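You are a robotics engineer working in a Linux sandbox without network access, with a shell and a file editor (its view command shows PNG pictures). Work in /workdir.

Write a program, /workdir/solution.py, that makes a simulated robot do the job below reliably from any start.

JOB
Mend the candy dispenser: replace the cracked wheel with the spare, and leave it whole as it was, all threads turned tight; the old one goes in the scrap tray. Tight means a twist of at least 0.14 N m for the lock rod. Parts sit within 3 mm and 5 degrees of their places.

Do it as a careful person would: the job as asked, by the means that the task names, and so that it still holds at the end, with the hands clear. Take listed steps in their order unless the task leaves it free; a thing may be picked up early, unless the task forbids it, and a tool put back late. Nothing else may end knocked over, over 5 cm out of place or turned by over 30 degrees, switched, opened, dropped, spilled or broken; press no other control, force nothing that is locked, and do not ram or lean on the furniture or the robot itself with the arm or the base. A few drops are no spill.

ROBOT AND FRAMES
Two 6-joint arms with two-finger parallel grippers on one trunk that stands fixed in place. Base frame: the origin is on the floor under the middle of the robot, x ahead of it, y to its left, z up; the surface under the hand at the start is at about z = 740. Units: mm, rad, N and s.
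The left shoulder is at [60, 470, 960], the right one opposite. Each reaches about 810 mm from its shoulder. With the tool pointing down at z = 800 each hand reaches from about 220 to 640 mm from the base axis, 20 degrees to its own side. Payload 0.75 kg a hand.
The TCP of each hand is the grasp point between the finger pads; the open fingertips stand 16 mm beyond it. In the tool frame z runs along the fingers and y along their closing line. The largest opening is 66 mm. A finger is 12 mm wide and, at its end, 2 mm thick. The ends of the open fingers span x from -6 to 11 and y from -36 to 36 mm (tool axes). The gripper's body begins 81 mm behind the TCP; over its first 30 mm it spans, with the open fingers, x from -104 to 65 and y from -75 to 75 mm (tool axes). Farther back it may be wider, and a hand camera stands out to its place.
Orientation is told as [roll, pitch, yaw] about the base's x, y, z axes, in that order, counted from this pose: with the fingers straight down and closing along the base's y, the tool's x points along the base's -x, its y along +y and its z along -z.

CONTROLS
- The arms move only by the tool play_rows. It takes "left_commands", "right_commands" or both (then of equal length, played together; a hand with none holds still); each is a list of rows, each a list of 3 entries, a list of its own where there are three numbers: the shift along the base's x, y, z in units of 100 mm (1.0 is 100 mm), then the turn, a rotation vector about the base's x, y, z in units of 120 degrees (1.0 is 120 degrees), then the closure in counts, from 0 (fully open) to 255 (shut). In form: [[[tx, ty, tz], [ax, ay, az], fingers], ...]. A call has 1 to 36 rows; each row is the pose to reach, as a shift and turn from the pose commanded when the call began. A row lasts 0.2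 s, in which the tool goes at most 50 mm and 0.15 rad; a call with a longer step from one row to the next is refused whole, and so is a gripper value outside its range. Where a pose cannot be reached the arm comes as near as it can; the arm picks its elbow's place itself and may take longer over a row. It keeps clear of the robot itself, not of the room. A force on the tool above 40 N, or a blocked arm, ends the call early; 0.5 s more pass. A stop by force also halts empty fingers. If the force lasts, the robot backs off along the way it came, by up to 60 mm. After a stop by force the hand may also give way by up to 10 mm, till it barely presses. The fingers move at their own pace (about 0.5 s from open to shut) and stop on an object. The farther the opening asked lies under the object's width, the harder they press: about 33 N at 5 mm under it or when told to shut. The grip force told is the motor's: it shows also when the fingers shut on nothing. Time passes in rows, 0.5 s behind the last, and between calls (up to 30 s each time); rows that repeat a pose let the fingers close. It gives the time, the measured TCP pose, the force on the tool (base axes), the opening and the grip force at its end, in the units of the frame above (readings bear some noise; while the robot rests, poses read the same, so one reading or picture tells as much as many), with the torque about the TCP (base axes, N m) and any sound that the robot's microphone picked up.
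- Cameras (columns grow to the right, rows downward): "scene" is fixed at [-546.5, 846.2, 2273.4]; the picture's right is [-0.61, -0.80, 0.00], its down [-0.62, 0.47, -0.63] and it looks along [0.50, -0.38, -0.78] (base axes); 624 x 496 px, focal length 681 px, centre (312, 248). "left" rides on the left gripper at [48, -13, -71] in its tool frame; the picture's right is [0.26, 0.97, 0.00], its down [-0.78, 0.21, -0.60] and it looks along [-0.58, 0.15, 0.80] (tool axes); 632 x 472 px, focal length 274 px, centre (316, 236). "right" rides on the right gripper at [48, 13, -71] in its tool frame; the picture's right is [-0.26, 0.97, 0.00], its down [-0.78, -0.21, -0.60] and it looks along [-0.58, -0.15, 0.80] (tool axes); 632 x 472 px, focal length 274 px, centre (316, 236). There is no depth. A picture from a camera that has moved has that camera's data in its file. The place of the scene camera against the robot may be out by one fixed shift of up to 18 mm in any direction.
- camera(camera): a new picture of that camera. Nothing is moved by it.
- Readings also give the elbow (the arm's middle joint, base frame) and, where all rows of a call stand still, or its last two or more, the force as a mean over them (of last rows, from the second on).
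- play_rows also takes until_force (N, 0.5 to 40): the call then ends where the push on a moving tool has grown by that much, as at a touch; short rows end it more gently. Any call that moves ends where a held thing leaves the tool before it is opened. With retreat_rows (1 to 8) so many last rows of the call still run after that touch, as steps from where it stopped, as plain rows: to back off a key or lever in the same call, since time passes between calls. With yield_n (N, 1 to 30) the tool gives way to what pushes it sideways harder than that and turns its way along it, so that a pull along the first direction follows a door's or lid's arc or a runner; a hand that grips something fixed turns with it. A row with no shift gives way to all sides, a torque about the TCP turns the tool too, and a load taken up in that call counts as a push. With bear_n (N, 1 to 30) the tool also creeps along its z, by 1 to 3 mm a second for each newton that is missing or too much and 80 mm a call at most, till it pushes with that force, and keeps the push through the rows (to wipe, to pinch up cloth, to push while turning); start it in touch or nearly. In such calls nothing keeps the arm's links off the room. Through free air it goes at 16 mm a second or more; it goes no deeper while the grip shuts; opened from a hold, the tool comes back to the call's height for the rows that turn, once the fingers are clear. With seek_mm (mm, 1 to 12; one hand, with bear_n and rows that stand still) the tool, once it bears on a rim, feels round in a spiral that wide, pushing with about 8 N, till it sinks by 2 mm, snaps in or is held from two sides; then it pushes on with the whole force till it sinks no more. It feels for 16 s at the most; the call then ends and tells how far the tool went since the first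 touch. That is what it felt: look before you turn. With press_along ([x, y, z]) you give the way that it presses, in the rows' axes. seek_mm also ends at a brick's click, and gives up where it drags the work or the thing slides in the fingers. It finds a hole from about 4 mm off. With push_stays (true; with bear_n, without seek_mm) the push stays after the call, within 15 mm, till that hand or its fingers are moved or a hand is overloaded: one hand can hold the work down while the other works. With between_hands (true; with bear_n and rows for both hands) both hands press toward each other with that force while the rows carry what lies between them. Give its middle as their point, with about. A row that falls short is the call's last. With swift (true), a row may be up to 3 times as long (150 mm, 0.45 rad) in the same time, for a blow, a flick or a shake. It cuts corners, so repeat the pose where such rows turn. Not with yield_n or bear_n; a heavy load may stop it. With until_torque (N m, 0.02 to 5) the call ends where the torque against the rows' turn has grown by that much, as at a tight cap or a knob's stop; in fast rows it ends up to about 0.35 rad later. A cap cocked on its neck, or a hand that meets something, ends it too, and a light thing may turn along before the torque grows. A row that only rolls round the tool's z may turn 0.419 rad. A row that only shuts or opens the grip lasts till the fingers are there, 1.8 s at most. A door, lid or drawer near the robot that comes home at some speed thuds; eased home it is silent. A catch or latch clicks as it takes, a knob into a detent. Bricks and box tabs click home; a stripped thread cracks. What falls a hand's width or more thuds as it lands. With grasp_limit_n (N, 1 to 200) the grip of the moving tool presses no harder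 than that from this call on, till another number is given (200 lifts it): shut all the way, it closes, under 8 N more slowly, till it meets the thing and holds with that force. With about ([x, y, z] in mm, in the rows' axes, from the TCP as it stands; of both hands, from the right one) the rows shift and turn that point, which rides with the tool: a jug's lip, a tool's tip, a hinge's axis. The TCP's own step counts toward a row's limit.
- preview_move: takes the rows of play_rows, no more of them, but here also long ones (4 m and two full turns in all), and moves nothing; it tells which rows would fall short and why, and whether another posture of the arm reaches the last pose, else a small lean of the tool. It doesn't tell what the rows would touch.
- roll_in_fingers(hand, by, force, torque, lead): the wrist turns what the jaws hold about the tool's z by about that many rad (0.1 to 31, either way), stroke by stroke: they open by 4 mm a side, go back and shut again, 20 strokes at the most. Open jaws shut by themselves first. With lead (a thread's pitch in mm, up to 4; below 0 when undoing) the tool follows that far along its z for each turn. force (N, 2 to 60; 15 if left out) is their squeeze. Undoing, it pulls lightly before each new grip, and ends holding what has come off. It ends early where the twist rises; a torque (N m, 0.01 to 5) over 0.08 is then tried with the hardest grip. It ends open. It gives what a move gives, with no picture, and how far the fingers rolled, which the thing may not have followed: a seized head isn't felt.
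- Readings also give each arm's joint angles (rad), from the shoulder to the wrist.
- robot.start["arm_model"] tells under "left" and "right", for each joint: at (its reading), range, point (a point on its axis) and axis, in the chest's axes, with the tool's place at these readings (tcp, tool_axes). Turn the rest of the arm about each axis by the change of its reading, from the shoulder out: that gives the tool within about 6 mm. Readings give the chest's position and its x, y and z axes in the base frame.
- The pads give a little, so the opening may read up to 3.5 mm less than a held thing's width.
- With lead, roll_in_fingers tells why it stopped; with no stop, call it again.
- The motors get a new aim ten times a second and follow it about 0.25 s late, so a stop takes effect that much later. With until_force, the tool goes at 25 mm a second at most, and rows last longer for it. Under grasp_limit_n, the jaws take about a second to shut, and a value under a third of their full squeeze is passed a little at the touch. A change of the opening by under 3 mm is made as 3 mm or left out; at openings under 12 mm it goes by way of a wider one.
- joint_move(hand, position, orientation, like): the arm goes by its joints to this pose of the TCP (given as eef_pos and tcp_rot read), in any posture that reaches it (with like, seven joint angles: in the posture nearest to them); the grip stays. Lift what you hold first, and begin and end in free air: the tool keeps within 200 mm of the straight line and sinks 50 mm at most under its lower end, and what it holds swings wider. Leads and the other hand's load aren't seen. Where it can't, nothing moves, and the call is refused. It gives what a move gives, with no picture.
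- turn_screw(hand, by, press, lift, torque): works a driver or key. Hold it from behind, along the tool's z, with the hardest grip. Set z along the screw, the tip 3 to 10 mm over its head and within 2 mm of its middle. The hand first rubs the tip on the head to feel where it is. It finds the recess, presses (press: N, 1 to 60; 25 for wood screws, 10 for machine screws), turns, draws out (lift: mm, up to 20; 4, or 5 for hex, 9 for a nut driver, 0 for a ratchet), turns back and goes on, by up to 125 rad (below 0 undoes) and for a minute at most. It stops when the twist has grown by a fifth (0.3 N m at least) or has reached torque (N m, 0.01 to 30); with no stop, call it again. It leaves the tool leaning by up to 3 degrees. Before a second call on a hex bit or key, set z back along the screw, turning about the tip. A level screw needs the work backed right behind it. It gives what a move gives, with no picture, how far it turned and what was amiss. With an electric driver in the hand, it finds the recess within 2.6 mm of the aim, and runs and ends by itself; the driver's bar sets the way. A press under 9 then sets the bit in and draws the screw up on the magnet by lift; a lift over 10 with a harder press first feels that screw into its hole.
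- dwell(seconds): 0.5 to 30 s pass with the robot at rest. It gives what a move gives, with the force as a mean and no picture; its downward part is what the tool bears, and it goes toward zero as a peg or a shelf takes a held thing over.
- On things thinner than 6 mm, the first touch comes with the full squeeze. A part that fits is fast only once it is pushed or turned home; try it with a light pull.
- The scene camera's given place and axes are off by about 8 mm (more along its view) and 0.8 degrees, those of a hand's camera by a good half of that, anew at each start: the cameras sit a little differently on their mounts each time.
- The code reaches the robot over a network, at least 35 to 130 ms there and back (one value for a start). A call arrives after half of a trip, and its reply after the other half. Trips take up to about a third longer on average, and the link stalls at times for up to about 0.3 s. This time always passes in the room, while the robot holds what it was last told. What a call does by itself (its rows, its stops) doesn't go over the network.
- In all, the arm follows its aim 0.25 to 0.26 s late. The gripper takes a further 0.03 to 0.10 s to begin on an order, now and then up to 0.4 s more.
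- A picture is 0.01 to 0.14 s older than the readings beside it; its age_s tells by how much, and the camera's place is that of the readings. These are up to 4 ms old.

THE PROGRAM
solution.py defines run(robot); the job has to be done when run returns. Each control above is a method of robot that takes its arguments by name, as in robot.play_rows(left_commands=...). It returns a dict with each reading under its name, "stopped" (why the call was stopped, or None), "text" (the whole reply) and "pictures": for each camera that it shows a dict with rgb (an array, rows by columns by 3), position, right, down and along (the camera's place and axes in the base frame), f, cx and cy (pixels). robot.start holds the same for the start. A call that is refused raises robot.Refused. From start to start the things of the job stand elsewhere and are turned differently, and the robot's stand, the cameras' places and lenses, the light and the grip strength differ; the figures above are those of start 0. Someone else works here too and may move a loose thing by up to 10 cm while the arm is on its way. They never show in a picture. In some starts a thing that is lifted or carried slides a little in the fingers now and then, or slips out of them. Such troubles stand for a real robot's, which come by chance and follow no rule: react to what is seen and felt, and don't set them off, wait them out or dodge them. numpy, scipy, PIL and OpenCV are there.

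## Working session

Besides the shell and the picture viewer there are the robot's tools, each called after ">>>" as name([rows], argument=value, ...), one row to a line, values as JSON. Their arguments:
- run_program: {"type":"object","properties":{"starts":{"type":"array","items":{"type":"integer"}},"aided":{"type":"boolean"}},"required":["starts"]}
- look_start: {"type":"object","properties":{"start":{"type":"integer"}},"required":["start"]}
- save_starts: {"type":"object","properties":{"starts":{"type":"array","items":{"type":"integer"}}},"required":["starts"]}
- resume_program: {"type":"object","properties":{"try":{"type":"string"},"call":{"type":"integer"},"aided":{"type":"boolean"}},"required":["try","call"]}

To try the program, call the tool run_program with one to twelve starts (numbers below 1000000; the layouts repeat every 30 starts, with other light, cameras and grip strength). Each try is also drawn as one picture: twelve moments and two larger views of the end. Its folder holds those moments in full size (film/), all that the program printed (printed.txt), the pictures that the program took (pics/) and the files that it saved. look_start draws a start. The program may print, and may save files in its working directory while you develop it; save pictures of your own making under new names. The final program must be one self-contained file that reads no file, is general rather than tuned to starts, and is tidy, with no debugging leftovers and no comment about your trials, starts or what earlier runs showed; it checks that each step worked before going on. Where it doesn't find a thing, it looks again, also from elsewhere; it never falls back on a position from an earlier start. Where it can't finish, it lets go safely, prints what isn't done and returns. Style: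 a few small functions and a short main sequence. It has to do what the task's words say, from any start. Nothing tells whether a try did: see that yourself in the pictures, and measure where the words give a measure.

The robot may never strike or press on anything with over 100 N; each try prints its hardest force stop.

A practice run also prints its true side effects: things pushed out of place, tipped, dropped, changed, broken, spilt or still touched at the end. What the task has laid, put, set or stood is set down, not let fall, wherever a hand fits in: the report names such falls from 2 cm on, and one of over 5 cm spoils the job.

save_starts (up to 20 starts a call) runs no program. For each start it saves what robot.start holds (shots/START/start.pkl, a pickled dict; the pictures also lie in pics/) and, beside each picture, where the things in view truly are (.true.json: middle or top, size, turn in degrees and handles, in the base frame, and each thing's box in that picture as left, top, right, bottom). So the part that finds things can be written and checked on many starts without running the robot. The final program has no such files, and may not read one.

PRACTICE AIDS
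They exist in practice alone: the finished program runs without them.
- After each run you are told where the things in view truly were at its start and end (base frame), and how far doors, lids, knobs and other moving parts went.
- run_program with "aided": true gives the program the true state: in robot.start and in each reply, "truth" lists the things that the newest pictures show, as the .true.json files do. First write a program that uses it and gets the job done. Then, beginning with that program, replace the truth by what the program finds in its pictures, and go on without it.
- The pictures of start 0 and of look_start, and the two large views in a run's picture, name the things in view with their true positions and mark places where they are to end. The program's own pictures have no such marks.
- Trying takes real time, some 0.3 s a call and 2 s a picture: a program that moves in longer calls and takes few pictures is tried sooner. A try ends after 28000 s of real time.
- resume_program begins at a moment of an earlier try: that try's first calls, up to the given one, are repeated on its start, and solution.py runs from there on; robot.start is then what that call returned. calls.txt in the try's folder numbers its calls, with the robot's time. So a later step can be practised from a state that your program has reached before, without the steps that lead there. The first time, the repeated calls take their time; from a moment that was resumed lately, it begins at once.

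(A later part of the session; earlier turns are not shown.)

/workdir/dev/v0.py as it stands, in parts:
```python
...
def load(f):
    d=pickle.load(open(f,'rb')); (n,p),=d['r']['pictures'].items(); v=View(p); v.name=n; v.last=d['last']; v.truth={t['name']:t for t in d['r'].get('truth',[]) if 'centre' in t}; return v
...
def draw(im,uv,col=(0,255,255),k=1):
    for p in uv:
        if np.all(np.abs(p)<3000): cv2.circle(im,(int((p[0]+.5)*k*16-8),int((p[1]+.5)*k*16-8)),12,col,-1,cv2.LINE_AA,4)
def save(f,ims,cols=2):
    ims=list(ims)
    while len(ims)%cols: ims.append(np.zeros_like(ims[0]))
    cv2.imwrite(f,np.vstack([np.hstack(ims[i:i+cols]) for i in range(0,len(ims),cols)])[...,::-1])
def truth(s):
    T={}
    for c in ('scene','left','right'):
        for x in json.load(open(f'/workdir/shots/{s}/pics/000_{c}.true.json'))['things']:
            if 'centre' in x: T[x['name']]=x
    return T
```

>>> run_program(starts=[0,13,19], aided=true)

```text
start 0: the program ran to its end; ended at 191 s after 218 calls; force stops 0; side effects: none; picture: runs/005_start0/film.png
truly, at the start (base frame, mm): candy dispenser base middle [297.0, 203.0, 802.0], turned -29.0 degrees; spare middle [267.0, -77.0, 751.0], turned 164.0 degrees; brush disc middle [302.0, 212.0, 843.0], turned -29.0 degrees; candy dispenser globe middle [302.0, 212.0, 876.0], turned -29.0 degrees; candy dispenser lid middle [302.0, 212.0, 926.0], turned -29.0 degrees; lock rod middle [302.0, 212.0, 908.0], turned -29.0 degrees; cracked wheel middle [302.0, 212.0, 821.0], turned -29.0 degrees; scrap tray top [462.0, -177.0, 744.0], turned -106.0 degrees; leaflet middle [561.0, 453.0, 873.0], turned -74.0 degrees; scrap tray middle [462.0, -177.0, 753.0], turned -106.0 degrees
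truly, at the end (base frame, mm): candy dispenser base middle [297.0, 203.0, 802.0], turned -29.0 degrees; spare middle [267.0, -77.0, 751.0], turned 164.0 degrees; brush disc middle [302.0, 212.0, 843.0], turned -29.0 degrees; candy dispenser globe middle [302.0, 212.0, 876.0], turned -29.0 degrees; candy dispenser lid middle [302.0, 212.0, 926.0], turned -29.0 degrees; lock rod middle [302.0, 212.0, 908.0], turned -29.0 degrees; scrap tray top [462.0, -177.0, 744.0], turned -106.0 degrees; scrap tray middle [462.0, -177.0, 753.0], turned -106.0 degrees; leaflet middle [561.0, 453.0, 873.0], turned -74.0 degrees
 -4.7 -2.7] 
right go [263.5 -75.1 815. ] err [-2.5 -9.2 -2.7] [-0.8  1.8  0.2] f [ 2.   2.2 -2.4] 
right go [261.7 -74.2 815. ] err [-3.  -8.8 -2.4] [-0.8  1.8  0.2] f [ 0.5 -0.3 -3.2] 
right go [259.9 -73.3 815. ] err [-2.9 -9.  -2.6] [-0.8  1.8  0.2] f [ 0.5  1.  -4.1] 
right go [258.2 -72.3 815. ] err [-3.  -9.2 -2.7] [-0.8  1.8  0.2] f [ 0.6  1.5 -3.5] 
right go [259.  -72.8 815. ] err [-4.  -8.6 -2.7] [-0.8  1.8  0.2] f [-0.5 -3.1 -4.4] 
right go [259.9 -73.3 815. ] err [-4.9 -8.1 -2.7] [-0.8  1.8  0.2] f [-1.5 -0.9 -4.3] 
right go [260.8 -73.7 815. ] err [-5.5 -7.8 -2.6] [-0.8  1.8  0.2] f [-1.7 -0.4 -5.4] 
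right go [261.7 -74.2 815. ] err [-5.  -7.8 -2.7] [-0.8  1.8  0. ] f [-1.6  0.4 -5.1] 
right go [263.5 -75.1 815. ] err [-5.1 -7.7 -2.6] [-0.8  1.8  0. ] f [-1.4  0.1 -5.2] 
right go [265.2 -76.1 815. ] err [-5.1 -7.6 -2.5] [-0.8  1.8  0. ] f [-0.7  0.2 -3.3] 
right go [267. -77. 815.] err [-5.5 -7.7 -2.6] [-0.7  1.7  0. ] f [-0.9 -0.6 -3.6] 
right go [268.8 -77.9 815. ] err [-5.  -7.8 -2.5] [-0.7  1.7  0. ] f [-0.2  2.2 -3.9] 
right go [267. -77. 815.] err [-3.2 -8.7 -2.5] [-0.7  1.7  0. ] f [-1.2 -3.1 -3.9] 
right go [267. -77. 816.] err [-3.2 -8.7 -3.5] [-0.7  1.7  0. ] f [-1.4 -2.8 -4.9] 
right go [267. -77. 817.] err [-3.5 -9.2 -4.5] [-0.9  1.8  0. ] f [-2.  -4.2 -5.5] 
right go [267. -77. 818.] err [-3.5 -9.1 -5.5] [-0.9  1.8  0. ] f [-0.2 -1.8 -5.1] 
right go [267. -77. 819.] err [-3.9 -9.8 -6.6] [-1.   1.9  0.1] f [ 0.  -2.  -6.4] 
right go [267. -77. 821.] err [ -4.4 -10.1  -8.3] [-1.2  2.   0. ] f [-0.8 -1.7 -7.1] 
right go [267. -77. 823.] err [ -4.6 -10.5  -9.3] [-1.4  2.1  0.1] f [ 0.9  0.5 -8.5] 
right go [267. -77. 825.] err [ -4.6 -10.5 -10.2] [-1.4  2.1  0.1] f [ 0.1  0.3 -7.7] 
right go [267. -77. 824.] err [ -4.3 -10.1  -8.3] [-1.3  2.   0.1] f [ 2.   4.3 -6.6] 
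right go [267. -77. 823.] err [ -4.3 -10.1  -7.3] [-1.3  2.   0.1] f [ 1.   2.5 -5.9] 
right go [267. -77. 822.] err [ -4.3 -10.1  -6.3] [-1.3  2.   0.1] f [ 2.6  3.  -5.8] 
right go [267. -77. 821.] err [ -4.3 -10.   -5.4] [-1.3  2.   0.1] f [ 1.9  3.1 -3.9] 
right go [267. -77. 819.] err [-4.3 -8.9 -3.3] [-1.1  1.9  0.2] f [ 2.5  2.8 -3.3] 
right go [267. -77. 817.] err [-3.9 -8.4 -1.2] [-0.9  1.8  0.2] f [-0.5 -0.2 -1.3] 
right go [267. -77. 815.] err [-3.3 -7.6  0.7] [-0.6  1.7  0.2] f [ 0.5 -0.3 -0.8] 
right go [267. -77. 813.] err [-2.7 -6.1  2.4] [-0.2  1.4  0.2] f [1.7 3.1 0.2] 
right go [267. -77. 815.] err [-2.7 -5.9  0.4] [-0.2  1.4  0.2] f [ 3.9  5.4 -1.3]

start 13: the program ran to its end; ended at 183 s after 218 calls; force stops 0; side effects: none; picture: runs/005_start13/film.png
truly, at the start (base frame, mm): candy dispenser base middle [327.0, 176.0, 802.0], turned -98.0 degrees; spare middle [310.0, -113.0, 751.0], turned -127.0 degrees; brush disc middle [338.0, 174.0, 843.0], turned -98.0 degrees; candy dispenser globe middle [338.0, 174.0, 876.0], turned -98.0 degrees; candy dispenser lid middle [338.0, 174.0, 926.0], turned -98.0 degrees; lock rod middle [338.0, 174.0, 908.0], turned -98.0 degrees; cracked wheel middle [338.0, 174.0, 821.0], turned -98.0 degrees; scrap tray top [478.0, -278.0, 744.0], turned -61.0 degrees; scrap tray middle [478.0, -278.0, 753.0], turned -61.0 degrees
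truly, at the end (base frame, mm): candy dispenser base middle [327.0, 176.0, 802.0], turned -98.0 degrees; spare middle [310.0, -113.0, 751.0], turned -127.0 degrees; candy dispenser globe middle [338.0, 174.0, 876.0], turned -98.0 degrees; candy dispenser lid middle [338.0, 174.0, 926.0], turned -98.0 degrees; lock rod middle [338.0, 174.0, 908.0], turned -98.0 degrees; scrap tray top [478.0, -278.0, 744.0], turned -61.0 degrees; scrap tray middle [478.0, -278.0, 753.0], turned -61.0 degrees
 1.8 -0.1] f [ 4.6  4.2 -2.2] 
right go [ 305.1 -109.6  815. ] err [-2.6 -6.2 -3. ] [-0.3  1.7 -0.1] f [ 4.2  4.5 -1.9] 
right go [ 303.4 -108.4  815. ] err [-2.6 -6.1 -2.8] [-0.3  1.7 -0. ] f [ 4.2  5.1 -2.5] 
right go [ 301.8 -107.3  815. ] err [-3.4 -5.7 -2.9] [-0.3  1.7 -0.1] f [ 4.   3.9 -1.4] 
right go [ 302.6 -107.8  815. ] err [-4.2 -5.2 -2.9] [-0.3  1.7 -0.1] f [ 4.2  5.4 -1.7] 
right go [ 303.4 -108.4  815. ] err [-4.5 -5.  -2.9] [-0.3  1.7 -0.1] f [ 3.3  5.6 -2.5] 
right go [ 304.3 -109.   815. ] err [-4.7 -4.7 -2.8] [-0.3  1.7 -0.1] f [ 3.3  6.1 -2.7] 
right go [ 305.1 -109.6  815. ] err [-4.8 -4.5 -2.9] [-0.3  1.7 -0.1] f [ 3.9  6.  -1. ] 
right go [ 306.7 -110.7  815. ] err [-4.7 -4.6 -2.7] [-0.3  1.7 -0.1] f [ 3.4  5.4 -2.7] 
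right go [ 308.4 -111.9  815. ] err [-4.8 -4.5 -2.7] [-0.3  1.7 -0.1] f [ 1.6  2.1 -2.8] 
right go [ 310. -113.  815.] err [-5.1 -4.6 -2.7] [-0.2  1.8 -0.1] f [ 0.5  1.9 -2.8] 
right go [ 311.6 -114.1  815. ] err [-5.  -4.7 -2.9] [-0.2  1.8 -0.1] f [ 0.6  0.8 -2.9] 
right go [ 310. -113.  815.] err [-3.4 -5.8 -2.9] [-0.2  1.8 -0.1] f [ 1.2  1.6 -2.5] 
right go [ 310. -113.  816.] err [-3.4 -5.8 -3.9] [-0.2  1.8 -0.1] f [ 1.   1.  -3.8] 
right go [ 310. -113.  817.] err [-3.6 -6.1 -4.9] [-0.3  1.8 -0.1] f [ 0.7  0.4 -4.1] 
right go [ 310. -113.  818.] err [-3.5 -6.5 -5.9] [-0.4  1.9 -0.1] f [ 2.1  1.9 -5. ] 
right go [ 310. -113.  819.] err [-4.1 -7.1 -6.7] [-0.7  2.1 -0.1] f [-1.3 -2.5 -5.2] 
right go [ 310. -113.  821.] err [-4.7 -7.8 -8.6] [-0.8  2.2 -0.1] f [ 1.4  2.7 -6.1] 
right go [ 310. -113.  823.] err [ -5.3  -8.8 -10.5] [-1.2  2.3 -0.1] f [-0.6 -0.1 -7.7] 
right go [ 310. -113.  825.] err [ -5.5  -9.1 -11.3] [-1.2  2.5 -0.1] f [-0.4 -1.1 -8.2] 
right go [ 310. -113.  824.] err [-5.5 -8.9 -9.7] [-1.1  2.4 -0.1] f [-0.8 -0.5 -7.3] 
right go [ 310. -113.  823.] err [-5.3 -8.7 -8.8] [-1.1  2.4 -0.1] f [ 4.7  6.4 -6. ] 
right go [ 310. -113.  822.] err [-5.2 -8.2 -7.9] [-1.   2.3 -0.1] f [ 3.8  5.  -5.4] 
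right go [ 310. -113.  821.] err [-5.1 -8.2 -6.9] [-1.   2.3 -0.1] f [ 0.8  0.5 -4. ] 
right go [ 310. -113.  819.] err [-4.3 -7.5 -5. ] [-0.7  2.1 -0.1] f [ 1.4 -0.3 -2.2] 
right go [ 310. -113.  817.] err [-3.7 -6.6 -3. ] [-0.5  1.9 -0.1] f [ 1.8  1.7 -1.6] 
right go [ 310. -113.  815.] err [-3.4 -6.2 -1. ] [-0.4  1.8 -0.1] f [ 0.  -0.1 -1. ] 
right go [ 310. -113.  813.] err [-2.7 -5.2  1. ] [-0.   1.6 -0.1] f [2.  1.2 1.3] 
right go [ 310. -113.  815.] err [-2.7 -5.2 -1. ] [-0.   1.6 -0.1] f [ 2.5  3.8 -3. ]

start 19: the program ran to its end; ended at 193 s after 218 calls; force stops 0; side effects: none; picture: runs/005_start19/film.png
truly, at the start (base frame, mm): candy dispenser base middle [283.0, 243.0, 802.0], turned -110.0 degrees; spare middle [312.0, -77.0, 751.0], turned 62.0 degrees; brush disc middle [293.0, 240.0, 843.0], turned -110.0 degrees; candy dispenser globe middle [293.0, 240.0, 876.0], turned -110.0 degrees; candy dispenser lid middle [293.0, 240.0, 926.0], turned -110.0 degrees; lock rod middle [293.0, 240.0, 908.0], turned -110.0 degrees; cracked wheel middle [293.0, 240.0, 821.0], turned -110.0 degrees; scrap tray top [506.0, -98.0, 744.0], turned -107.0 degrees
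truly, at the end (base frame, mm): candy dispenser base middle [283.0, 243.0, 802.0], turned -110.0 degrees; spare middle [312.0, -77.0, 751.0], turned 62.0 degrees; brush disc middle [293.0, 240.0, 843.0], turned -110.0 degrees; candy dispenser globe middle [293.0, 240.0, 876.0], turned -110.0 degrees; candy dispenser lid middle [293.0, 240.0, 926.0], turned -110.0 degrees; lock rod middle [293.0, 240.0, 908.0], turned -110.0 degrees; cracked wheel middle [293.0, 240.0, 821.0], turned -110.0 degrees; scrap tray top [506.0, -98.0, 744.0], turned -107.0 degrees; scrap tray middle [506.0, -98.0, 753.0], turned -107.0 degrees; leaflet middle [669.0, 479.0, 873.0], turned -111.0 degrees
9 -12.1] [-1.   0.7 -0.2] f [ 4.   5.1 -3.2] 
right go [306.9 -73.8 815. ] err [ -1.6  -7.  -12.1] [-1.   0.7 -0.2] f [ 2.8  4.1 -3.7] 
right go [305.3 -72.7 815. ] err [ -2.2  -6.7 -12. ] [-1.   0.7 -0.2] f [-0.3 -1.6 -3.8] 
right go [303.6 -71.6 815. ] err [ -2.6  -6.5 -12. ] [-1.   0.7 -0.2] f [-1.5 -1.7 -4.8] 
right go [304.4 -72.1 815. ] err [ -3.4  -6.  -12. ] [-1.   0.7 -0.2] f [ 2.1  0.8 -4.6] 
right go [305.3 -72.7 815. ] err [ -4.3  -5.4 -12. ] [-1.   0.7 -0.2] f [ 1.4  3.2 -3.6] 
right go [306.1 -73.2 815. ] err [ -5.1  -4.9 -12. ] [-1.   0.7 -0.2] f [ 1.4  3.8 -3. ] 
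right go [306.9 -73.8 815. ] err [ -5.9  -4.3 -12. ] [-1.   0.7 -0.2] f [ 0.1  1.3 -3.7] 
right go [308.6 -74.8 815. ] err [ -5.8  -4.4 -12.2] [-0.9  0.7 -0.2] f [ 3.5  6.4 -4. ] 
right go [310.3 -75.9 815. ] err [ -5.5  -4.6 -12.2] [-0.9  0.7 -0.2] f [-0.5 -1.7 -4.1] 
right go [312. -77. 815.] err [ -5.   -4.9 -12.2] [-0.9  0.7 -0.2] f [-1.5 -0.8 -4.5] 
right go [313.7 -78.1 815. ] err [ -5.   -4.8 -12.2] [-0.9  0.7 -0.2] f [ 3.8  6.8 -5.1] 
right go [312. -77. 815.] err [ -3.2  -5.9 -12.3] [-0.9  0.7 -0.2] f [ 2.5  1.7 -4.2] 
right go [312. -77. 816.] err [ -3.3  -6.1 -13.2] [-0.9  0.7 -0.2] f [ 1.2  1.9 -5.7] 
right go [312. -77. 817.] err [ -3.6  -6.4 -14.2] [-1.1  0.8 -0.2] f [ 2.   2.1 -6. ] 
right go [312. -77. 818.] err [ -3.6  -6.4 -15.2] [-1.1  0.8 -0.2] f [ 1.7  1.8 -6.3] 
right go [312. -77. 819.] err [ -4.   -6.9 -16.1] [-1.3  1.  -0.2] f [ 2.4  4.4 -7.4] 
right go [312. -77. 821.] err [ -4.2  -7.4 -16.4] [-1.3  1.  -0.2] f [ 2.4  4.5 -6.9] 
right go [312. -77. 823.] err [ -3.9  -7.  -16.3] [-1.2  0.9 -0.2] f [ 3.3  5.2 -6.6] 
right go [312. -77. 825.] err [ -4.5  -7.7 -17.2] [-1.4  1.  -0.2] f [ 1.7  2.5 -6.6] 
right go [312. -77. 824.] err [ -4.5  -7.7 -16.2] [-1.4  1.  -0.2] f [-0.2  0.9 -6.1] 
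right go [312. -77. 823.] err [ -4.5  -7.7 -15.2] [-1.4  1.  -0.2] f [ 2.6  3.9 -5.8] 
right go [312. -77. 822.] err [ -4.5  -7.7 -14.2] [-1.4  1.  -0.2] f [-0.8 -1.1 -4.4] 
right go [312. -77. 821.] err [ -4.5  -7.7 -13.2] [-1.4  1.  -0.2] f [ 0.8 -0.3 -3.9] 
right go [312. -77. 819.] err [ -4.   -7.1 -11.4] [-1.2  0.9 -0.2] f [-2.2 -3.4 -2.9] 
right go [312. -77. 817.] err [-3.4 -6.2 -9.4] [-0.9  0.7 -0.3] f [ 1.1  0.9 -1.3] 
right go [312. -77. 815.] err [-3.  -5.4 -7.4] [-0.8  0.7 -0.2] f [-0.8 -1.5 -0.4] 
right go [312. -77. 813.] err [-2.4 -4.8 -5.4] [-0.5  0.5 -0.2] f [ 0.7 -1.5 -0.9] 
right go [312. -77. 815.] err [-2.3 -4.6 -7.4] [-0.4  0.4 -0.2] f [-2.2 -1.5 -0.9]
```

```bash
cd /workdir/dev; cat > kin.py <<'E'
import numpy as np
from scipy.spatial.transform import Rotation as Rot
R0=np.diag([-1.,1.,-1.])
J6=[0,1,3,4,5,6]
class Kin:
    def __init__(s,m,chest=(0,0,960)):
        s.at=np.array(m['at'])[J6]; s.pt=np.array(m['point'])[J6]+chest; s.ax=np.array(m['axis'])[J6]; s.ax/=np.linalg.norm(s.ax,axis=1)[:,None]
        s.tcp=np.array(m['tcp'])+chest; s.R=Rot.from_matrix(np.array(m['tool_axes']).T).as_matrix(); s.rng=np.array(m['range'])[J6]
    def fk(s,q):
        R=np.eye(3); t=np.zeros(3); A=[];P=[]
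        Ms=Rot.from_rotvec(s.ax*(q-s.at)[:,None]).as_matrix()
        for a,p,M in zip(s.ax,s.pt,Ms):
            A.append(R@a); P.append(R@p+t); t=t+R@(p-M@p); R=R@M
        p=R@s.tcp+t; A=np.array(A); s.P=np.array(P); s.A=A
        return p,R@s.R,np.vstack([np.cross(A,p-s.P).T,A.T])
    def ik(s,p,R,q):
        q=q.copy()
        for i in range(30):
            a,B,J=s.fk(q); e=np.r_[p-a,Rot.from_matrix(R@B.T).as_rotvec()]; q+=np.clip(np.linalg.solve(J,e),-.3,.3)
            if np.abs(e).max()<1e-6: break
        return q
E
cat > t4.py <<'E'
from kin import *
import pickle,cv2
np.set_printoptions(precision=1,suppress=True,linewidth=160)
ims=[]
for s in (0,19):
  LOG,am=pickle.load(open(f'../runs/005_start{s}/log.pkl','rb'))
  for n in('left','right'):
    K=Kin(am[n]); L=[l for l in LOG if l['name']==n]
    Q=np.array([l['q'][J6] for l in L]); Qm=np.array([K.ik(l['p'],l['R']@R0,l['q'][J6]) for l in L]); Qc=np.array([K.ik(l['cp'],l['cR']@R0,l['q'][J6]) for l in L])
    print(s,n,'fk err',np.abs([K.fk(q)[0]-l['p'] for q,l in zip(Q,L)]).max(0),'q',(Q-Qm).std(0)*1e3)
    E=(Q-Qc)*1e3; D=np.diff(Q,axis=0,prepend=Q[:1])*1e3
    for j in range(6):
        up=D[:,j]>4; dn=D[:,j]<-4
        print('  j',j,'up',np.percentile(E[up,j],[0,25,50,75,100]) if up.any() else '','dn',np.percentile(E[dn,j],[0,25,50,75,100]) if dn.any() else '')
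    if s==0:
      im=np.full((6*110,1000,3),255,np.uint8)
      for j in range(6):
        for i in range(1,len(L)):
            cv2.line(im,(i*9-9,int(j*110+55-2*E[i-1,j])),(i*9,int(j*110+55-2*E[i,j])),(0,0,0)); cv2.circle(im,(i*9,int(j*110+55-2*E[i,j])),3,(0,0,255) if D[i,j]>1.2 else (255,0,0) if D[i,j]<-1.2 else (0,160,0),-1)
        cv2.line(im,(0,j*110+55),(1000,j*110+55),(200,200,200))
      ims.append(im)
cv2.imwrite('m.png',np.hstack(ims))
E
python3 t4.py
```

```text
0 left fk err [0.7 0.6 0.8] q [0.8 0.9 0.9 0.7 0.8 1.2]
  j 0 up [-12.5 -10.   -7.6  -5.3   6.9] dn [-11.3  -3.8  -2.2  -0.3   2.4]
  j 1 up [-14.  -11.5 -10.9 -10.1   7.4] dn [-0.6 12.8 19.  21.  21.6]
  j 2 up [-10.4  -8.   -5.7  -3.   -2.4] dn [-12.6   7.9  10.8  14.   16.4]
  j 3 up [-0.1  5.1  6.7 14.7 16. ] dn [-14.7  -1.4  10.1  11.7  14.2]
  j 4 up [-9.6 -2.2 -1.   2.9 30.2] dn [-5.6  5.2  8.2 10.1 15.7]
  j 5 up [-18.2  -9.6  -8.3  -6.9   8.1] dn [-4.2 -2.3 -0.9  0.5  5.7]
0 right fk err [0.7 0.8 0.7] q [0.6 0.8 1.  0.9 1.1 1. ]
  j 0 up [-18.1 -14.1 -13.1 -12.2   7.2] dn [-13.2  -9.2  -8.1  -6.6  -6. ]
  j 1 up [-39.5 -34.  -32.5 -29.2  -8. ] dn [-0.3  1.8  9.5 10.5 12.9]
  j 2 up [ 6.1  8.6 11.1 12.8 26.9] dn [-18.   18.8  23.4  27.1  33.8]
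  j 3 up [15.3 22.8 24.  30.7 75.2] dn [-25.    0.9  26.5  30.9  36.6]
  j 4 up [-0.3  6.   8.3 11.1 66.8] dn [-6.3 12.3 15.5 17.3 26.5]
  j 5 up [-34.  -30.5 -29.5 -26.4  19.4] dn [-79.7 -24.8 -21.5 -18.5   5. ]
19 left fk err [0.7 0.6 0.8] q [0.9 0.7 0.9 0.5 0.7 1. ]
  j 0 up [-6.  -2.9 -2.  -0.9  3. ] dn [-1.   3.2  4.4  6.  16.1]
  j 1 up [-19.5 -12.   -8.6  -6.9   3.9] dn [12.2 15.9 18.4 22.2 24.4]
  j 2 up [-12.   -4.9  -2.1   5.1  15.5] dn [-1.1 11.7 13.2 17.9 28.6]
  j 3 up [-6.  -5.3 -3.   3.7  9.8] dn [-5.7  2.   3.   6.   8.4]
  j 4 up [-17.3  -8.1  -3.3  -2.7  10.1] dn [-10.1   1.3   1.9   4.3   9.2]
  j 5 up [-6.4 -4.3 -1.7  1.5  6.9] dn [-3.2  2.9  4.1  5.7 10.2]
19 right fk err [0.7 0.7 0.9] q [0.8 0.7 0.9 0.5 1.  1. ]
  j 0 up [-8.1 -5.7 -3.  -2.5  4.8] dn [1.1 1.5 2.9 4.4 8.5]
  j 1 up [-21.9 -16.  -14.2 -12.6   0. ] dn [21.4 22.2 24.6 28.5 33.1]
  j 2 up [ 0.   7.  11.3 13.2 29.6] dn [-2.1 21.6 26.5 30.9 37.8]
  j 3 up [-10.5  -6.3  -0.    1.9  12.8] dn [-16.8  -2.    3.    3.9   6.4]
  j 4 up [-24.3 -18.7 -16.5  -7.5  26.7] dn [-14.   -9.6  -7.1  -4.1   0.6]
  j 5 up [-9.2 -6.2 -3.4 -1.  17.6] dn [-13.9  -0.3   3.8   6.5  12.9]
```

View /workdir/dev/m.png

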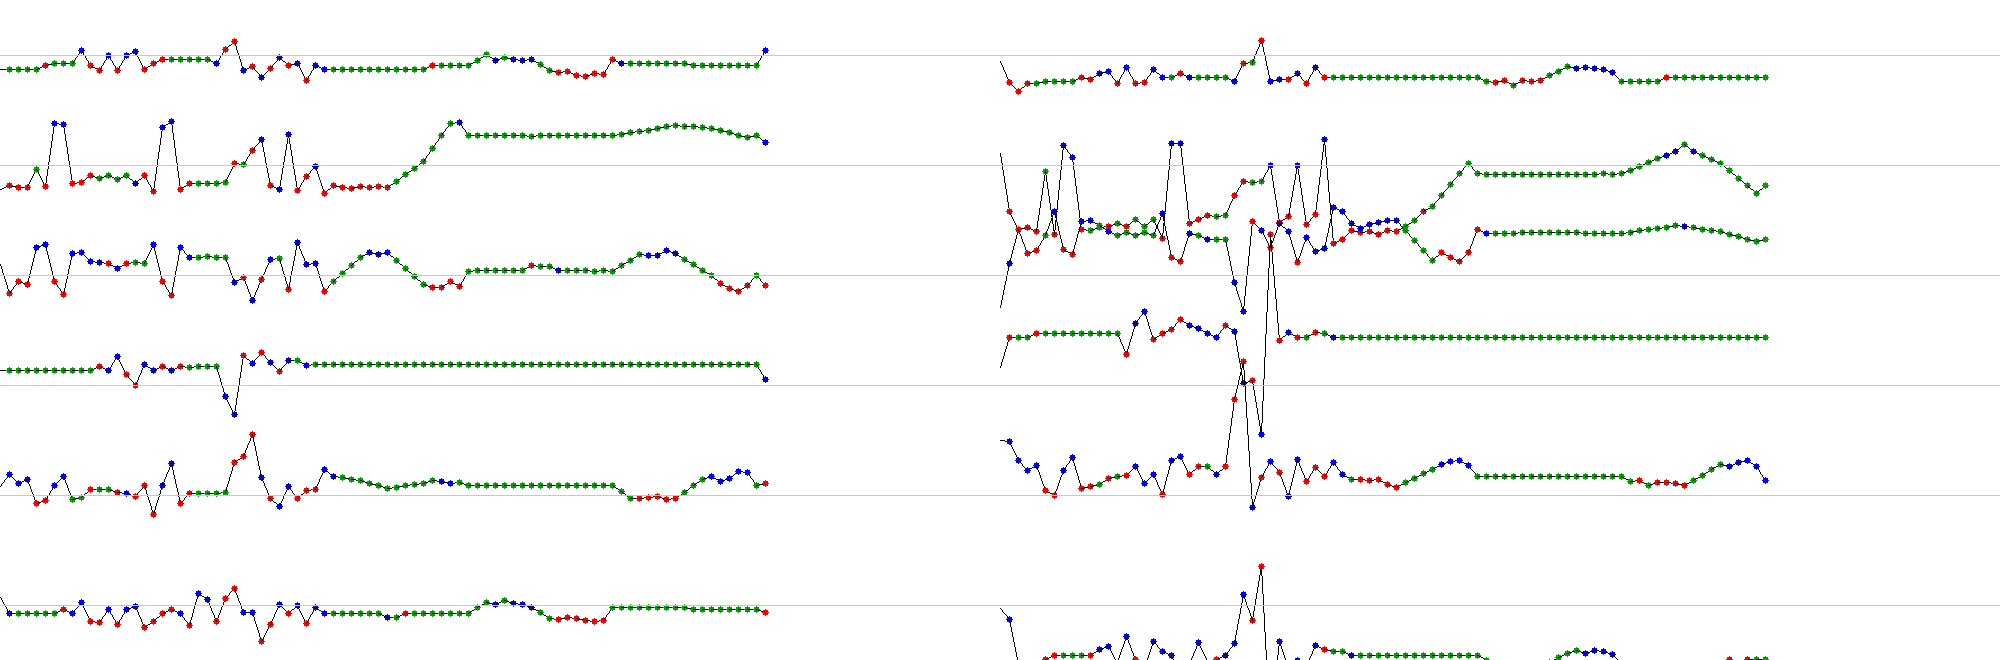

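```bash
cd /workdir/dev; cat > eng.py <<'E'
import numpy as np, cv2, pickle, json
from scipy.spatial.transform import Rotation as Rot
from scipy.ndimage import map_coordinates
from v0 import draw, save, truth
DOWN=np.diag([-1.,1.,-1.])
def pose(R=None,p=(0,0,0)):
    T=np.eye(4); T[:3,3]=p
    if R is not None: T[:3,:3]=R
    return T
def rot(v): return Rot.from_rotvec(v).as_matrix()
def rotz(a): return rot([0,0,a])
def rotvec(R): return Rot.from_matrix(R).as_rotvec()
inv=np.linalg.inv
def apply(T,P): return np.asarray(P)@T[:3,:3].T+T[:3,3]
def sample(g,u): return map_coordinates(g,[u[...,1],u[...,0]],order=1,mode='nearest')
class Pic:
    def __init__(s,p):
        s.rgb=p['rgb']; s.T=pose(Rot.from_matrix(np.array([p['right'],p['down'],p['along']]).T).as_matrix(),p['position'])
        s.f=p['f']; s.c=np.array([p['cx'],p['cy']])-.5
        a=cv2.GaussianBlur(s.rgb.astype(np.float32),(0,0),.8); s.a=a; r,g,b=a.transpose(2,0,1)
        s.ch={'lum':a.mean(2),'max':a.max(2),'red':r-g,'blue':b-r,'white':b}
        s.free=np.ones(r.shape,np.uint8)
    def px(s,q): return q[...,:2]/np.maximum(q[...,2:],1)*s.f+s.c
def load(f):
    d=pickle.load(open(f,'rb')); (n,p),=d['r']['pictures'].items(); v=Pic(p); v.name=n; v.last=l=d['last']; v.truth={t['name']:t for t in d['r'].get('truth',[]) if 'centre' in t}
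    if n!='scene': v.tool=pose(Rot.from_euler('xyz',l[n+'_tcp_rot']).as_matrix()@DOWN,l[n+'_eef_pos']); v.w=l[n+'_width']; v.q=np.array(l[n+'_joint angles'])[[0,1,3,4,5,6]]
    return v
# a curve: (P, T, channel, sign); sign>0: channel higher to the left of T seen from +z (inside of a ring)
def ring(r,z,ch,sign,n=60,at=(0,0),corners=0,keep=None):
    a=(np.arange(n)+.5)*2*np.pi/n; b=a
    if corners:
        k=2*np.pi/corners; b=(np.floor(a/k)+.5)*k; r=r*np.cos(k/2)/np.cos(a-b)
    P=np.c_[at[0]+r*np.cos(a),at[1]+r*np.sin(a),z+0*a]; T=np.c_[-np.sin(b),np.cos(b),0*a]
    return dict(P=P,T=T,ch=ch,sign=sign,keep=keep)
def hidden(P,eye,solids):
    h=np.zeros(len(P),bool); d=eye-P
    for r,z0,z1 in solids:
        t0=np.maximum((z0-P[:,2])/d[:,2],0); t1=(z1-P[:,2])/d[:,2]
        t=np.clip(-(P[:,:2]*d[:,:2]).sum(1)/((d[:,:2]**2).sum(1)+1e-9),t0,np.maximum(t1,t0))
        rr=np.linalg.norm(P[:,:2]+t[:,None]*d[:,:2],axis=1)
        h|=(t1>.003)&((rr<r+1) if r>0 else (np.linalg.norm(P[:,:2]+t1[:,None]*d[:,:2],axis=1)>-r-1))
    return h
def visible(pic,T,c,solids):
    eye=inv(T)[:3,3]; P=c['P']; ok=~hidden(P,eye,solids)
    if c.get('keep'):
        out=np.c_[c['T'][:,1],-c['T'][:,0]]; f=(out*(eye-P)[:,:2]).sum(1)>0; ok&=f if c['keep']=='near' else ~f
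    u=pic.px(apply(T,P)); h,w=pic.free.shape
    ok&=(u[:,0]>3)&(u[:,1]>3)&(u[:,0]<w-4)&(u[:,1]<h-4); ok&=sample(pic.free,u)>.5
    return ok
def un(pic,T,P,D):
    u=pic.px(apply(T,P)); t=pic.px(apply(T,P+.05*D))-u; t/=np.linalg.norm(t,axis=1)[:,None]+1e-12
    return u,np.c_[t[:,1],-t[:,0]]
def step(pic,c,q,n,h=.8):
    if c['ch']=='any': return np.sqrt(sum((sample(pic.a[...,k],q+h*n)-sample(pic.a[...,k],q-h*n))**2 for k in range(3))/3)
    g=pic.ch[c['ch']]; d=sample(g,q+h*n)-sample(g,q-h*n)
    return d*c['sign'] if c['sign'] else np.abs(d)
def match(pic,T,curves,solids,reach):
    out=[]
    for k,c in enumerate(curves):
        idx=np.flatnonzero(visible(pic,T,c,solids)); u,n=un(pic,T,c['P'][idx],c['T'][idx])
        d=np.arange(-reach,reach+.01,.5); pr=step(pic,c,u[:,None]+d[:,None]*n[:,None],n[:,None])
        peak=(pr[:,1:-1]>=pr[:,:-2])&(pr[:,1:-1]>pr[:,2:]); sc=pr[:,1:-1]*peak*np.exp(-.5*(d[1:-1]/reach)**2)
        i=sc.argmax(1)+1 if len(idx) else np.zeros(0,int); j=np.arange(len(i)); a,b,e=pr[j,i-1],pr[j,i],pr[j,i+1]
        off=d[i]+.25*np.clip((a-e)/np.minimum(a-2*b+e,-1e-6),-1,1); ok=sc[j,i-1]>3
        out.append((idx[ok],(u+off[:,None]*n)[ok],np.minimum(b[ok]/15,1),len(idx)))
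    return out
def nudge(T,x): return T@pose(rot(x[3:]),x[:3])
def fit(pic,T0,curves,solids=(),reaches=(20,12,8,5,3,2,2),sig=(20,20,20,.1,.1,.3)):
    x=np.zeros(6); sig=np.array(sig,float)
    for reach in reaches:
        m=match(pic,nudge(T0,x),curves,solids,reach)
        P=np.vstack([c['P'][a[0]] for c,a in zip(curves,m)]); D=np.vstack([c['T'][a[0]] for c,a in zip(curves,m)]); E=np.vstack([a[1] for a in m]); W=np.concatenate([a[2] for a in m])
        for k in range(4):
            u,n=un(pic,nudge(T0,x),P,D); r=((u-E)*n).sum(1)
            J=np.array([((pic.px(apply(nudge(T0,x+1e-4*e),P))-u)*n).sum(1)/1e-4 for e in np.eye(6)]).T
            s=reach/4; w=W/(1+(r/s)**2)/(2*s)**2
            H=(J.T*w)@J+np.diag(sig**-2); x=x-np.linalg.solve(H,J.T@(w*r)+x/sig**2)
    return nudge(T0,x),dict(m=m,r=r,share=(np.abs(r)<1).sum()/max(1,sum(a[3] for a in m)),sd=np.sqrt(np.diag(inv(H))))
def show(pic,T,curves,solids=(),im=None,k=1,col=(0,255,255)):
    im=cv2.resize(pic.rgb,None,fx=k,fy=k,interpolation=cv2.INTER_CUBIC) if im is None else im
    for c in curves: draw(im,pic.px(apply(T,c['P'][visible(pic,T,c,solids)])),col,k)
    return im
FL=np.array([[[14.69,15.1,-14],[9.05,3.87,13]],[[6,0,17.1],[-1,0,17.1]],[[-2.89,.33,13],[-19.89,4.96,-35]]])
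def fingers(w):
    C=[]
    for sg in(1,-1):
        for (a,b),n in zip(FL,(25,10,25)):
            p=a+np.linspace(0,1,n)[:,None]*(b-a); p[:,1]=sg*(p[:,1]+w/2); t=(b-a)*[1,sg,1]
            C.append(dict(P=p,T=np.tile(t/np.linalg.norm(t),(n,1))*sg,ch='max',sign=-1))
    return C
def mask_fingers(pic,mount,w):
    poly=np.array([[-2.,0,17.5],[8.5,0,17.5],[8.5,2.5,17.5],[19,25,-36],[24,25,-66],[-28,25,-66],[-28,7.5,-60],[20,5,-36],[24,7,-66]])
    for sg in (1,-1):
        p=(poly+[0,w/2,0])*[1,sg,1]; h=cv2.convexHull(pic.px(apply(inv(mount),p)).clip(-3000,3000).astype(np.int32))
        cv2.fillConvexPoly(pic.free,h,0); cv2.polylines(pic.free,[h],True,0,7)
th,M,N=pickle.load(open('/workdir/dev/fing.pkl','rb'))
def mount_of(s,side):
    m=M[2*s+(side=='right')]; return pose(rot(m[3:])@N[side][1],N[side][0]+m[:3])
def bundle(pics,Ts,model,th,free,iters=3):
    th=dict(th)
    for it in range(iters):
        H=np.eye(len(free))*1e-2; g=np.zeros(len(free)); R=[]
        cs,so=model(th); ds=[model({**th,k:th[k]+1e-3})[0] for k in free]
        for i,p in enumerate(pics):
            Ts[i],info=fit(p,Ts[i],cs,so,(4,3,2,2) if it<2 else (2,2)); T=Ts[i]; m=info['m']
            get=lambda cs,k='P':np.vstack([c[k][a[0]] for c,a in zip(cs,m)])
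            P=get(cs); u,n=un(p,T,P,get(cs,'T')); r=((u-np.vstack([a[1] for a in m]))*n).sum(1); w=np.concatenate([a[2] for a in m])/(1+(r/.7)**2); R.append(r)
            A=np.array([((p.px(apply(nudge(T,1e-4*e),P))-u)*n).sum(1)/1e-4 for e in np.eye(6)]).T; B=np.array([((p.px(apply(T,get(d)))-u)*n).sum(1)/1e-3 for d in ds]).T
            Ai=inv((A.T*w)@A+np.diag([0,0,0,1,1,10.])); BA=(B.T*w)@A; H+=(B.T*w)@B-BA@Ai@BA.T; g+=B.T@(w*r)-BA@Ai@A.T@(w*r)
        for k,d in zip(free,np.linalg.solve(H,g)): th[k]-=d
    print({k:f'{th[k]:.2f}+-{s*.4:.2f}' for k,s in zip(free,np.sqrt(np.diag(inv(H))))},'med',np.median(np.abs(np.concatenate(R))).round(2))
    return th
E
cat > t5.py <<'E'
from eng import *
np.set_printoptions(precision=1,suppress=True,linewidth=160)
def lid(t): return [ring(55,t['z0'],'red',1,120,keep='near'),ring(55,t['z1'],'red',1,120,keep='far'),ring(t['k'],200,'red',-1,48,corners=8,keep='near'),ring(t['k'],t['kz'],'red',-1,48,corners=8,keep='far')],[]
def wheel(t): return [ring(39,t['h'],'white',1,90,keep='far'),ring(t['hub'],22,'lum',1,40),ring(t['hole'],22,'lum',-1,20)]+[ring(t['pr'],t['h'],'white',-1,30,at=t['pd']*np.array([np.cos(a),np.sin(a)])) for a in np.radians([90,210,330])],[(t['hub'],t['h'],22)]
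out={}
for side,model,th,free,name in [('left',lid,dict(z0=178,z1=181,k=17,kz=215),['z0','z1','k'],'lock rod'),('right',wheel,dict(h=8,hub=12,hole=3.5,pr=9,pd=26),['h','hub','hole','pr','pd'],'spare')]:
    pics=[];Ts=[];Ws=[];S=[]
    for s in(0,13,19):
        t=truth(s)[name]; W=pose(rotz(np.radians(t['yaw'])),t['centre'][:2]+[740])
        for k in range(23):
            p=load(f'../runs/005_start{s}/{side[0]}{k+23*(side=="right"):02d}.pkl'); mo=mount_of(s,side); mask_fingers(p,mo,p.w)
            T=inv(p.tool@mo)@W; cs,so=model(th)
            T,_=fit(p,T,cs[:2] if side=='left' else cs[:1],so,(35,25,15,8),sig=(20,20,20,.01,.01,.01))
            T,info=fit(p,T,cs,so,(12,8,5,3,2)); pics.append(p);Ts.append(T);Ws.append(W);S.append(s)
    th=bundle(pics,Ts,model,th,free,4)
    save(f'm_{side}.png',[show(pics[i],Ts[i],*model(th))[:330,130:500] for i in (0,12,13,15,16,17,19,20,21,22)],5)
    for p,T,W,s in zip(pics,Ts,Ws,S):
        _,info=fit(p,T,*model(th),(2,)); true=W@inv(T)@inv(mount_of(s,side))
        az=np.arctan2(W[1,3]-(470 if side=='left' else -470),W[0,3]-60); Z=rotz(az)
        out.setdefault((s,side),[]).append(dict(true=true,tool=p.tool,q=p.q,share=info['share'],last=p.last,cam=p.T))
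        if s!=13: print(s,side,(true[:3,3]-p.tool[:3,3])@Z,np.degrees(rotvec(true[:3,:3]@p.tool[:3,:3].T))@Z,round(info['share'],2))
pickle.dump(out,open('cal.pkl','wb'))
E
time python3 t5.py
```

```text
{'z0': '177.66+-0.16', 'z1': '180.27+-0.06', 'k': '16.63+-0.01'} med 0.09
0 left [-4.2  6.2  0.5] [-0.7  3.   1.5] 1.0
0 left [-4.2  6.3  0.7] [-0.7  3.1  1.5] 0.99
0 left [-4.3  6.4  0.6] [-0.8  3.   1.5] 1.0
0 left [-4.3  6.4  0.7] [-0.8  3.   1.6] 1.0
0 left [-4.2  6.4  0.3] [-0.7  3.1  1.8] 0.99
0 left [-4.4  6.7  0.5] [-0.7  3.1  1.8] 1.0
0 left [-4.3  6.5  0.5] [-0.7  3.   1.7] 0.98
0 left [-4.3  6.5  0.7] [-0.8  3.1  1.7] 0.99
0 left [-4.2  6.4  0.5] [-0.7  3.1  1.7] 1.0
0 left [-4.   6.4  0.3] [-0.7  3.1  1.5] 1.0
0 left [-4.1  6.5  0.5] [-0.7  3.   1.8] 0.98
0 left [-4.2  6.3  0.6] [-0.7  3.   1.8] 0.99
0 left [-4.2  6.3  0.5] [-0.7  3.   1.6] 1.0
0 left [-4.4  6.3  0.6] [-0.7  2.7  1.7] 0.99
0 left [-4.2  6.3  0.7] [-0.6  3.   1.6] 0.99
0 left [-4.5  6.1  0.6] [-0.4  2.7  1.7] 0.98
0 left [-3.5  6.7 -3.4] [-1.2  3.2  1.2] 0.91
0 left [-4.6  7.9  0.3] [-0.   2.7  2.7] 1.0
0 left [-3.6  4.8  1.9] [-1.2  3.   0.9] 1.0
0 left [-4.6  4.7  1. ] [-0.7  3.1  2.4] 1.0
0 left [-4.5  5.1  0.2] [-1.3  2.7  1.5] 1.0
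0 left [-4.3  7.2  0.7] [-0.2  3.   1.5] 1.0
0 left [-4.3  6.2  0.7] [-0.7  2.9  1.3] 1.0
19 left [1.8 0.5 0.4] [ 2.5 -1.2  1.2] 1.0
19 left [1.6 0.3 0.2] [ 2.6 -1.2  0.8] 1.0
19 left [1.8 0.1 0.3] [ 2.6 -1.3  0.8] 1.0
19 left [1.8 0.2 0.4] [ 2.6 -1.3  0.9] 0.99
19 left [1.7 0.3 0.5] [ 2.6 -1.3  0.9] 1.0
19 left [1.7 0.2 0.4] [ 2.6 -1.3  0.6] 1.0
19 left [1.7 0.1 0.5] [ 2.5 -1.3  0.6] 1.0
19 left [1.7 0.3 0.3] [ 2.5 -1.3  0.8] 1.0
19 left [2.  0.2 0.2] [ 2.6 -1.3  0.7] 1.0
19 left [2.  0.5 0.3] [ 2.6 -1.3  0.9] 1.0
19 left [1.7 0.1 0.5] [ 2.6 -1.3  0.8] 1.0
19 left [1.9 0.4 0.3] [ 2.6 -1.3  0.9] 1.0
19 left [1.9 0.4 0.4] [ 2.4 -1.2  0.6] 0.99
19 left [1.7 0.2 0.4] [ 2.4 -1.6  0.9] 1.0
19 left [1.8 0.2 0.1] [ 2.7 -1.4  1.2] 1.0
19 left [ 1.3 -0.1  0. ] [ 2.8 -1.8  1.2] 0.99
19 left [ 1.4 -0.9  1.8] [ 1.7 -1.1  0.5] 0.9
19 left [ 3.3 -1.3  2.6] [ 2.1 -2.2  0.5] 0.98
19 left [-0.3  0.8 -2.4] [ 2.8 -0.2  1.4] 0.99
19 left [1.5 1.  1.1] [ 2.5 -1.1  1. ] 0.95
19 left [-0.1  1.9 -0.4] [ 2.5 -1.2  1.1] 1.0
19 left [ 3.6 -0.7  0.8] [ 2.3 -1.6  2.1] 0.98
19 left [1.4 0.5 0.3] [ 2.6 -1.4  1.5] 1.0
{'h': '7.04+-0.05', 'hub': '12.05+-0.01', 'hole': '3.45+-0.01', 'pr': '9.13+-0.02', 'pd': '25.52+-0.03'} med 0.08
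0 right [-0.1 -2.7  0.9] [-1.6  1.2  2.7] 0.63
0 right [-0.2 -2.6  0.9] [-1.5  1.2  3.8] 0.63
0 right [ 0.3 -3.4  1. ] [-1.5  1.1  8.8] 0.62
0 right [-0.  -2.7  0.9] [-1.5  1.2  4.2] 0.63
0 right [-0.1 -2.7  0.7] [-1.6  1.2  4.6] 0.63
0 right [-0.2 -2.6  0.8] [-1.6  1.2  3.6] 0.63
0 right [-0.3 -2.6  0.9] [-1.5  1.1  3.6] 0.65
0 right [-0.1 -2.7  0.7] [-1.5  1.1  4. ] 0.64
0 right [-0.3 -2.6  0.9] [-1.4  1.1  3.8] 0.63
0 right [ 0.  -2.5  0.8] [-1.5  1.1  3.9] 0.64
0 right [-0.  -2.7  0.9] [-1.4  1.1  4.6] 0.62
0 right [ 0.  -3.5  1. ] [-1.5  1.  11. ] 0.62
0 right [-0.1 -3.   1.1] [-1.4  1.1  4.1] 0.64
0 right [-1.1 -1.5  1.3] [ -1.3   1.3 -10.9] 0.59
0 right [-0.4 -2.1  1. ] [-1.4  1.3 -0.8] 0.65
0 right [ 0.3 -2.9  1.3] [-1.4  1.2  4.1] 0.65
0 right [-0.4  0.5 -0.8] [-2.2  1.   6.5] 0.62
0 right [-2.  -2.1 -0.7] [-1.3  0.4  9.7] 0.6
0 right [ 2.1 -2.9  2.8] [-1.9  1.6  2.6] 0.67
0 right [ 8.7 35.   1. ] [ -1.    1.4 -24.8] 0.98
0 right [7.3 1.3 0.9] [-1.7  1.  -4.2] 0.59
0 right [-20.6  20.5   0.6] [ -1.2   1.6 -24.9] 0.96
0 right [ 0.2 -0.3  0.9] [-1.7  1.3 -0.8] 0.62
19 right [-1.2 -2.5  1.3] [0.4 1.3 7.3] 0.64
19 right [-1.3 -2.2  1.3] [0.6 1.3 6. ] 0.63
19 right [-1.6 -2.2  1.3] [0.7 1.2 3.2] 0.62
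19 right [-1.1 -2.3  1.3] [0.5 1.3 6.4] 0.64
19 right [-1.5 -1.3  1.3] [ 0.6  1.3 -4.4] 0.63
19 right [-1.2 -2.4  1.4] [0.5 1.3 6. ] 0.65
19 right [-1.3 -2.3  1.2] [0.4 1.3 5.7] 0.64
19 right [-1.4 -1.9  1.3] [0.5 1.3 3.2] 0.64
19 right [-1.3 -2.1  1.3] [0.6 1.3 3.8] 0.63
19 right [-1.4 -2.4  1.2] [0.5 1.3 4. ] 0.62
19 right [-1.1 -2.   1.4] [0.5 1.4 3.1] 0.63
19 right [-1.4 -2.4  1.2] [0.6 1.3 4.2] 0.62
19 right [-1.5 -2.2  1.4] [0.6 1.1 4.4] 0.59
19 right [-1.7 -1.6  1.3] [ 0.8  1.  -3.8] 0.54
19 right [-1.8 -1.2  1.4] [ 0.7  1.4 -3.9] 0.56
19 right [-1.4 -2.   1.5] [0.8 1.4 2.1] 0.65
19 right [-1.3 -2.7 -0.7] [-1.4  1.3  3.4] 0.62
19 right [-0.8 -1.7  2.1] [ 0.8 -0.4 11. ] 0.62
19 right [-1.4 -3.5  1.2] [-0.1  2.8  7.1] 0.64
19 right [-0.6  7.7  1.2] [ 0.8  1.3 -2.9] 0.64
19 right [4.7 1.7 1.4] [ 0.4  1.3 -2.3] 0.56
19 right [-8.7  4.2  1.3] [ 0.8  1.3 -4.1] 0.58
19 right [-1.3  2.3  1.5] [ 0.8  1.3 -2.4] 0.62
real	0m11.056s
user	0m10.241s
sys	0m0.888s
```

```bash
cd /workdir/dev; sed -i 's/\[90,210,330\]/[0,120,240]/; s/if s!=13: print/if s==13 and side=="right": print/' t5.py; python3 t5.py | tail -14; cat > t6.py <<'E'
from eng import *
from kin import *
np.set_printoptions(precision=2,suppress=True,linewidth=160)
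out=pickle.load(open('cal.pkl','rb'))
for (s,side),D in out.items():
    _,am=pickle.load(open(f'../runs/005_start{s}/log.pkl','rb')); K=Kin(am[side])
    A=[];b=[];w=np.array([1,1,1,200,200,80])/.3
    for d in D:
        q=K.ik(d['tool'][:3,3],d['tool'][:3,:3],d['q']); p,R,J=K.fk(q)
        e=np.r_[d['true'][:3,3]-p,rotvec(d['true'][:3,:3]@R.T)]
        A.append(np.c_[J,np.eye(6)[:,:3]]*w[:,None]); b.append(e*w)
    A=np.vstack(A);b=np.concatenate(b)
    for n in (6,9):
        x=np.linalg.lstsq(A[:,:n],b,rcond=None)[0]; r=((A[:,:n]@x-b).reshape(-1,6)/w)*[1,1,1,57,57,57]
        print(s,side,np.degrees(x[:6]),x[6:],'res',r.std(0),np.abs(r).max(0))
E
python3 t6.py
```

```text
13 right [-2.9 -4.1  0.8] [1.  1.6 1.7] 0.98
13 right [-3.1 -4.6  0.8] [1.  1.7 1.7] 1.0
13 right [-3.  -4.5  0.6] [1.  1.7 1.7] 0.98
13 right [-3.1 -4.4  0.8] [1.  1.7 1.7] 0.99
13 right [-3.5 -4.5  0.7] [0.9 1.5 1.6] 0.99
13 right [-3.1 -4.5  0.7] [1.2 1.7 1.6] 1.0
13 right [-3.4 -4.6  0.4] [1.3 1.4 1.7] 0.98
13 right [-3.4 -6.  -1.4] [-0.2  1.8  1.3] 0.98
13 right [-1.2 -3.3  2.3] [1.4 0.3 2. ] 1.0
13 right [-4.1 -6.  -0.1] [0.5 2.8 1.2] 0.99
13 right [-3.1 -3.4  1. ] [1.  1.8 1.5] 0.99
13 right [-2.5 -4.5  0.6] [0.8 1.9 1.8] 1.0
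13 right [-3.  -3.2  1.1] [1.3 1.6 1.7] 1.0
13 right [-2.4 -2.6  1. ] [1.2 1.8 1.9] 0.97
0 left [-1.44  1.13 -1.4   0.7   3.28  0.21] [] res [0.23 0.32 0.39 0.1  0.16 0.22] [0.64 1.26 1.17 0.26 0.48 0.71]
0 left [-0.63  0.35 -0.49  0.71  3.14  0.95] [6.49 0.31 0.06] res [0.23 0.16 0.16 0.09 0.13 0.22] [0.89 0.41 0.45 0.25 0.47 0.77]
13 left [-0.89  0.99 -1.49  0.2   2.8  -1.06] [] res [0.45 0.45 0.32 0.11 0.11 0.36] [1.63 1.44 1.01 0.39 0.36 1.03]
13 left [-0.26  0.19 -0.57  0.2   2.67 -0.48] [ 6.01  0.04 -0.74] res [0.42 0.31 0.22 0.1  0.08 0.35] [1.81 0.85 0.54 0.39 0.21 0.99]
19 left [ 1.51 -0.54  0.5  -2.56 -1.28  2.83] [] res [0.33 0.59 0.36 0.14 0.15 0.25] [0.83 2.18 1.32 0.38 0.54 0.98]
19 left [ 0.4   0.24 -0.36 -2.57 -1.2   1.81] [-7.41 -1.46 -0.13] res [0.19 0.25 0.27 0.12 0.15 0.25] [0.55 0.75 0.8  0.38 0.54 0.89]
0 right [ 0.37  0.58 -1.22 -2.01  1.87 -3.44] [] res [0.21 0.37 0.19 0.14 0.09 0.08] [0.58 0.97 0.46 0.45 0.25 0.29]
0 right [ 1.13  0.21  0.11 -1.97  0.9  -2.77] [7.28 1.26 2.91] res [0.16 0.18 0.15 0.09 0.07 0.05] [0.39 0.48 0.39 0.2  0.24 0.12]
13 right [-1.07  0.37 -0.79  1.24  2.16 -3.45] [] res [0.24 0.33 0.17 0.13 0.11 0.06] [0.67 1.04 0.4  0.46 0.32 0.21]
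13 right [-0.96  0.3   0.21  1.26  1.23 -3.37] [2.53 2.23 3.72] res [0.21 0.16 0.16 0.12 0.1  0.04] [0.56 0.47 0.38 0.45 0.34 0.1 ]
19 right [-0.51  0.45 -1.05  0.62  1.97 -5.77] [] res [0.24 0.22 0.16 0.09 0.09 0.05] [0.8  0.46 0.53 0.32 0.25 0.16]
19 right [ 0.03  0.19 -0.2   0.63  1.37 -5.28] [ 5.17 -0.01  1.72] res [0.15 0.17 0.12 0.06 0.08 0.04] [0.46 0.31 0.29 0.17 0.15 0.11]
```

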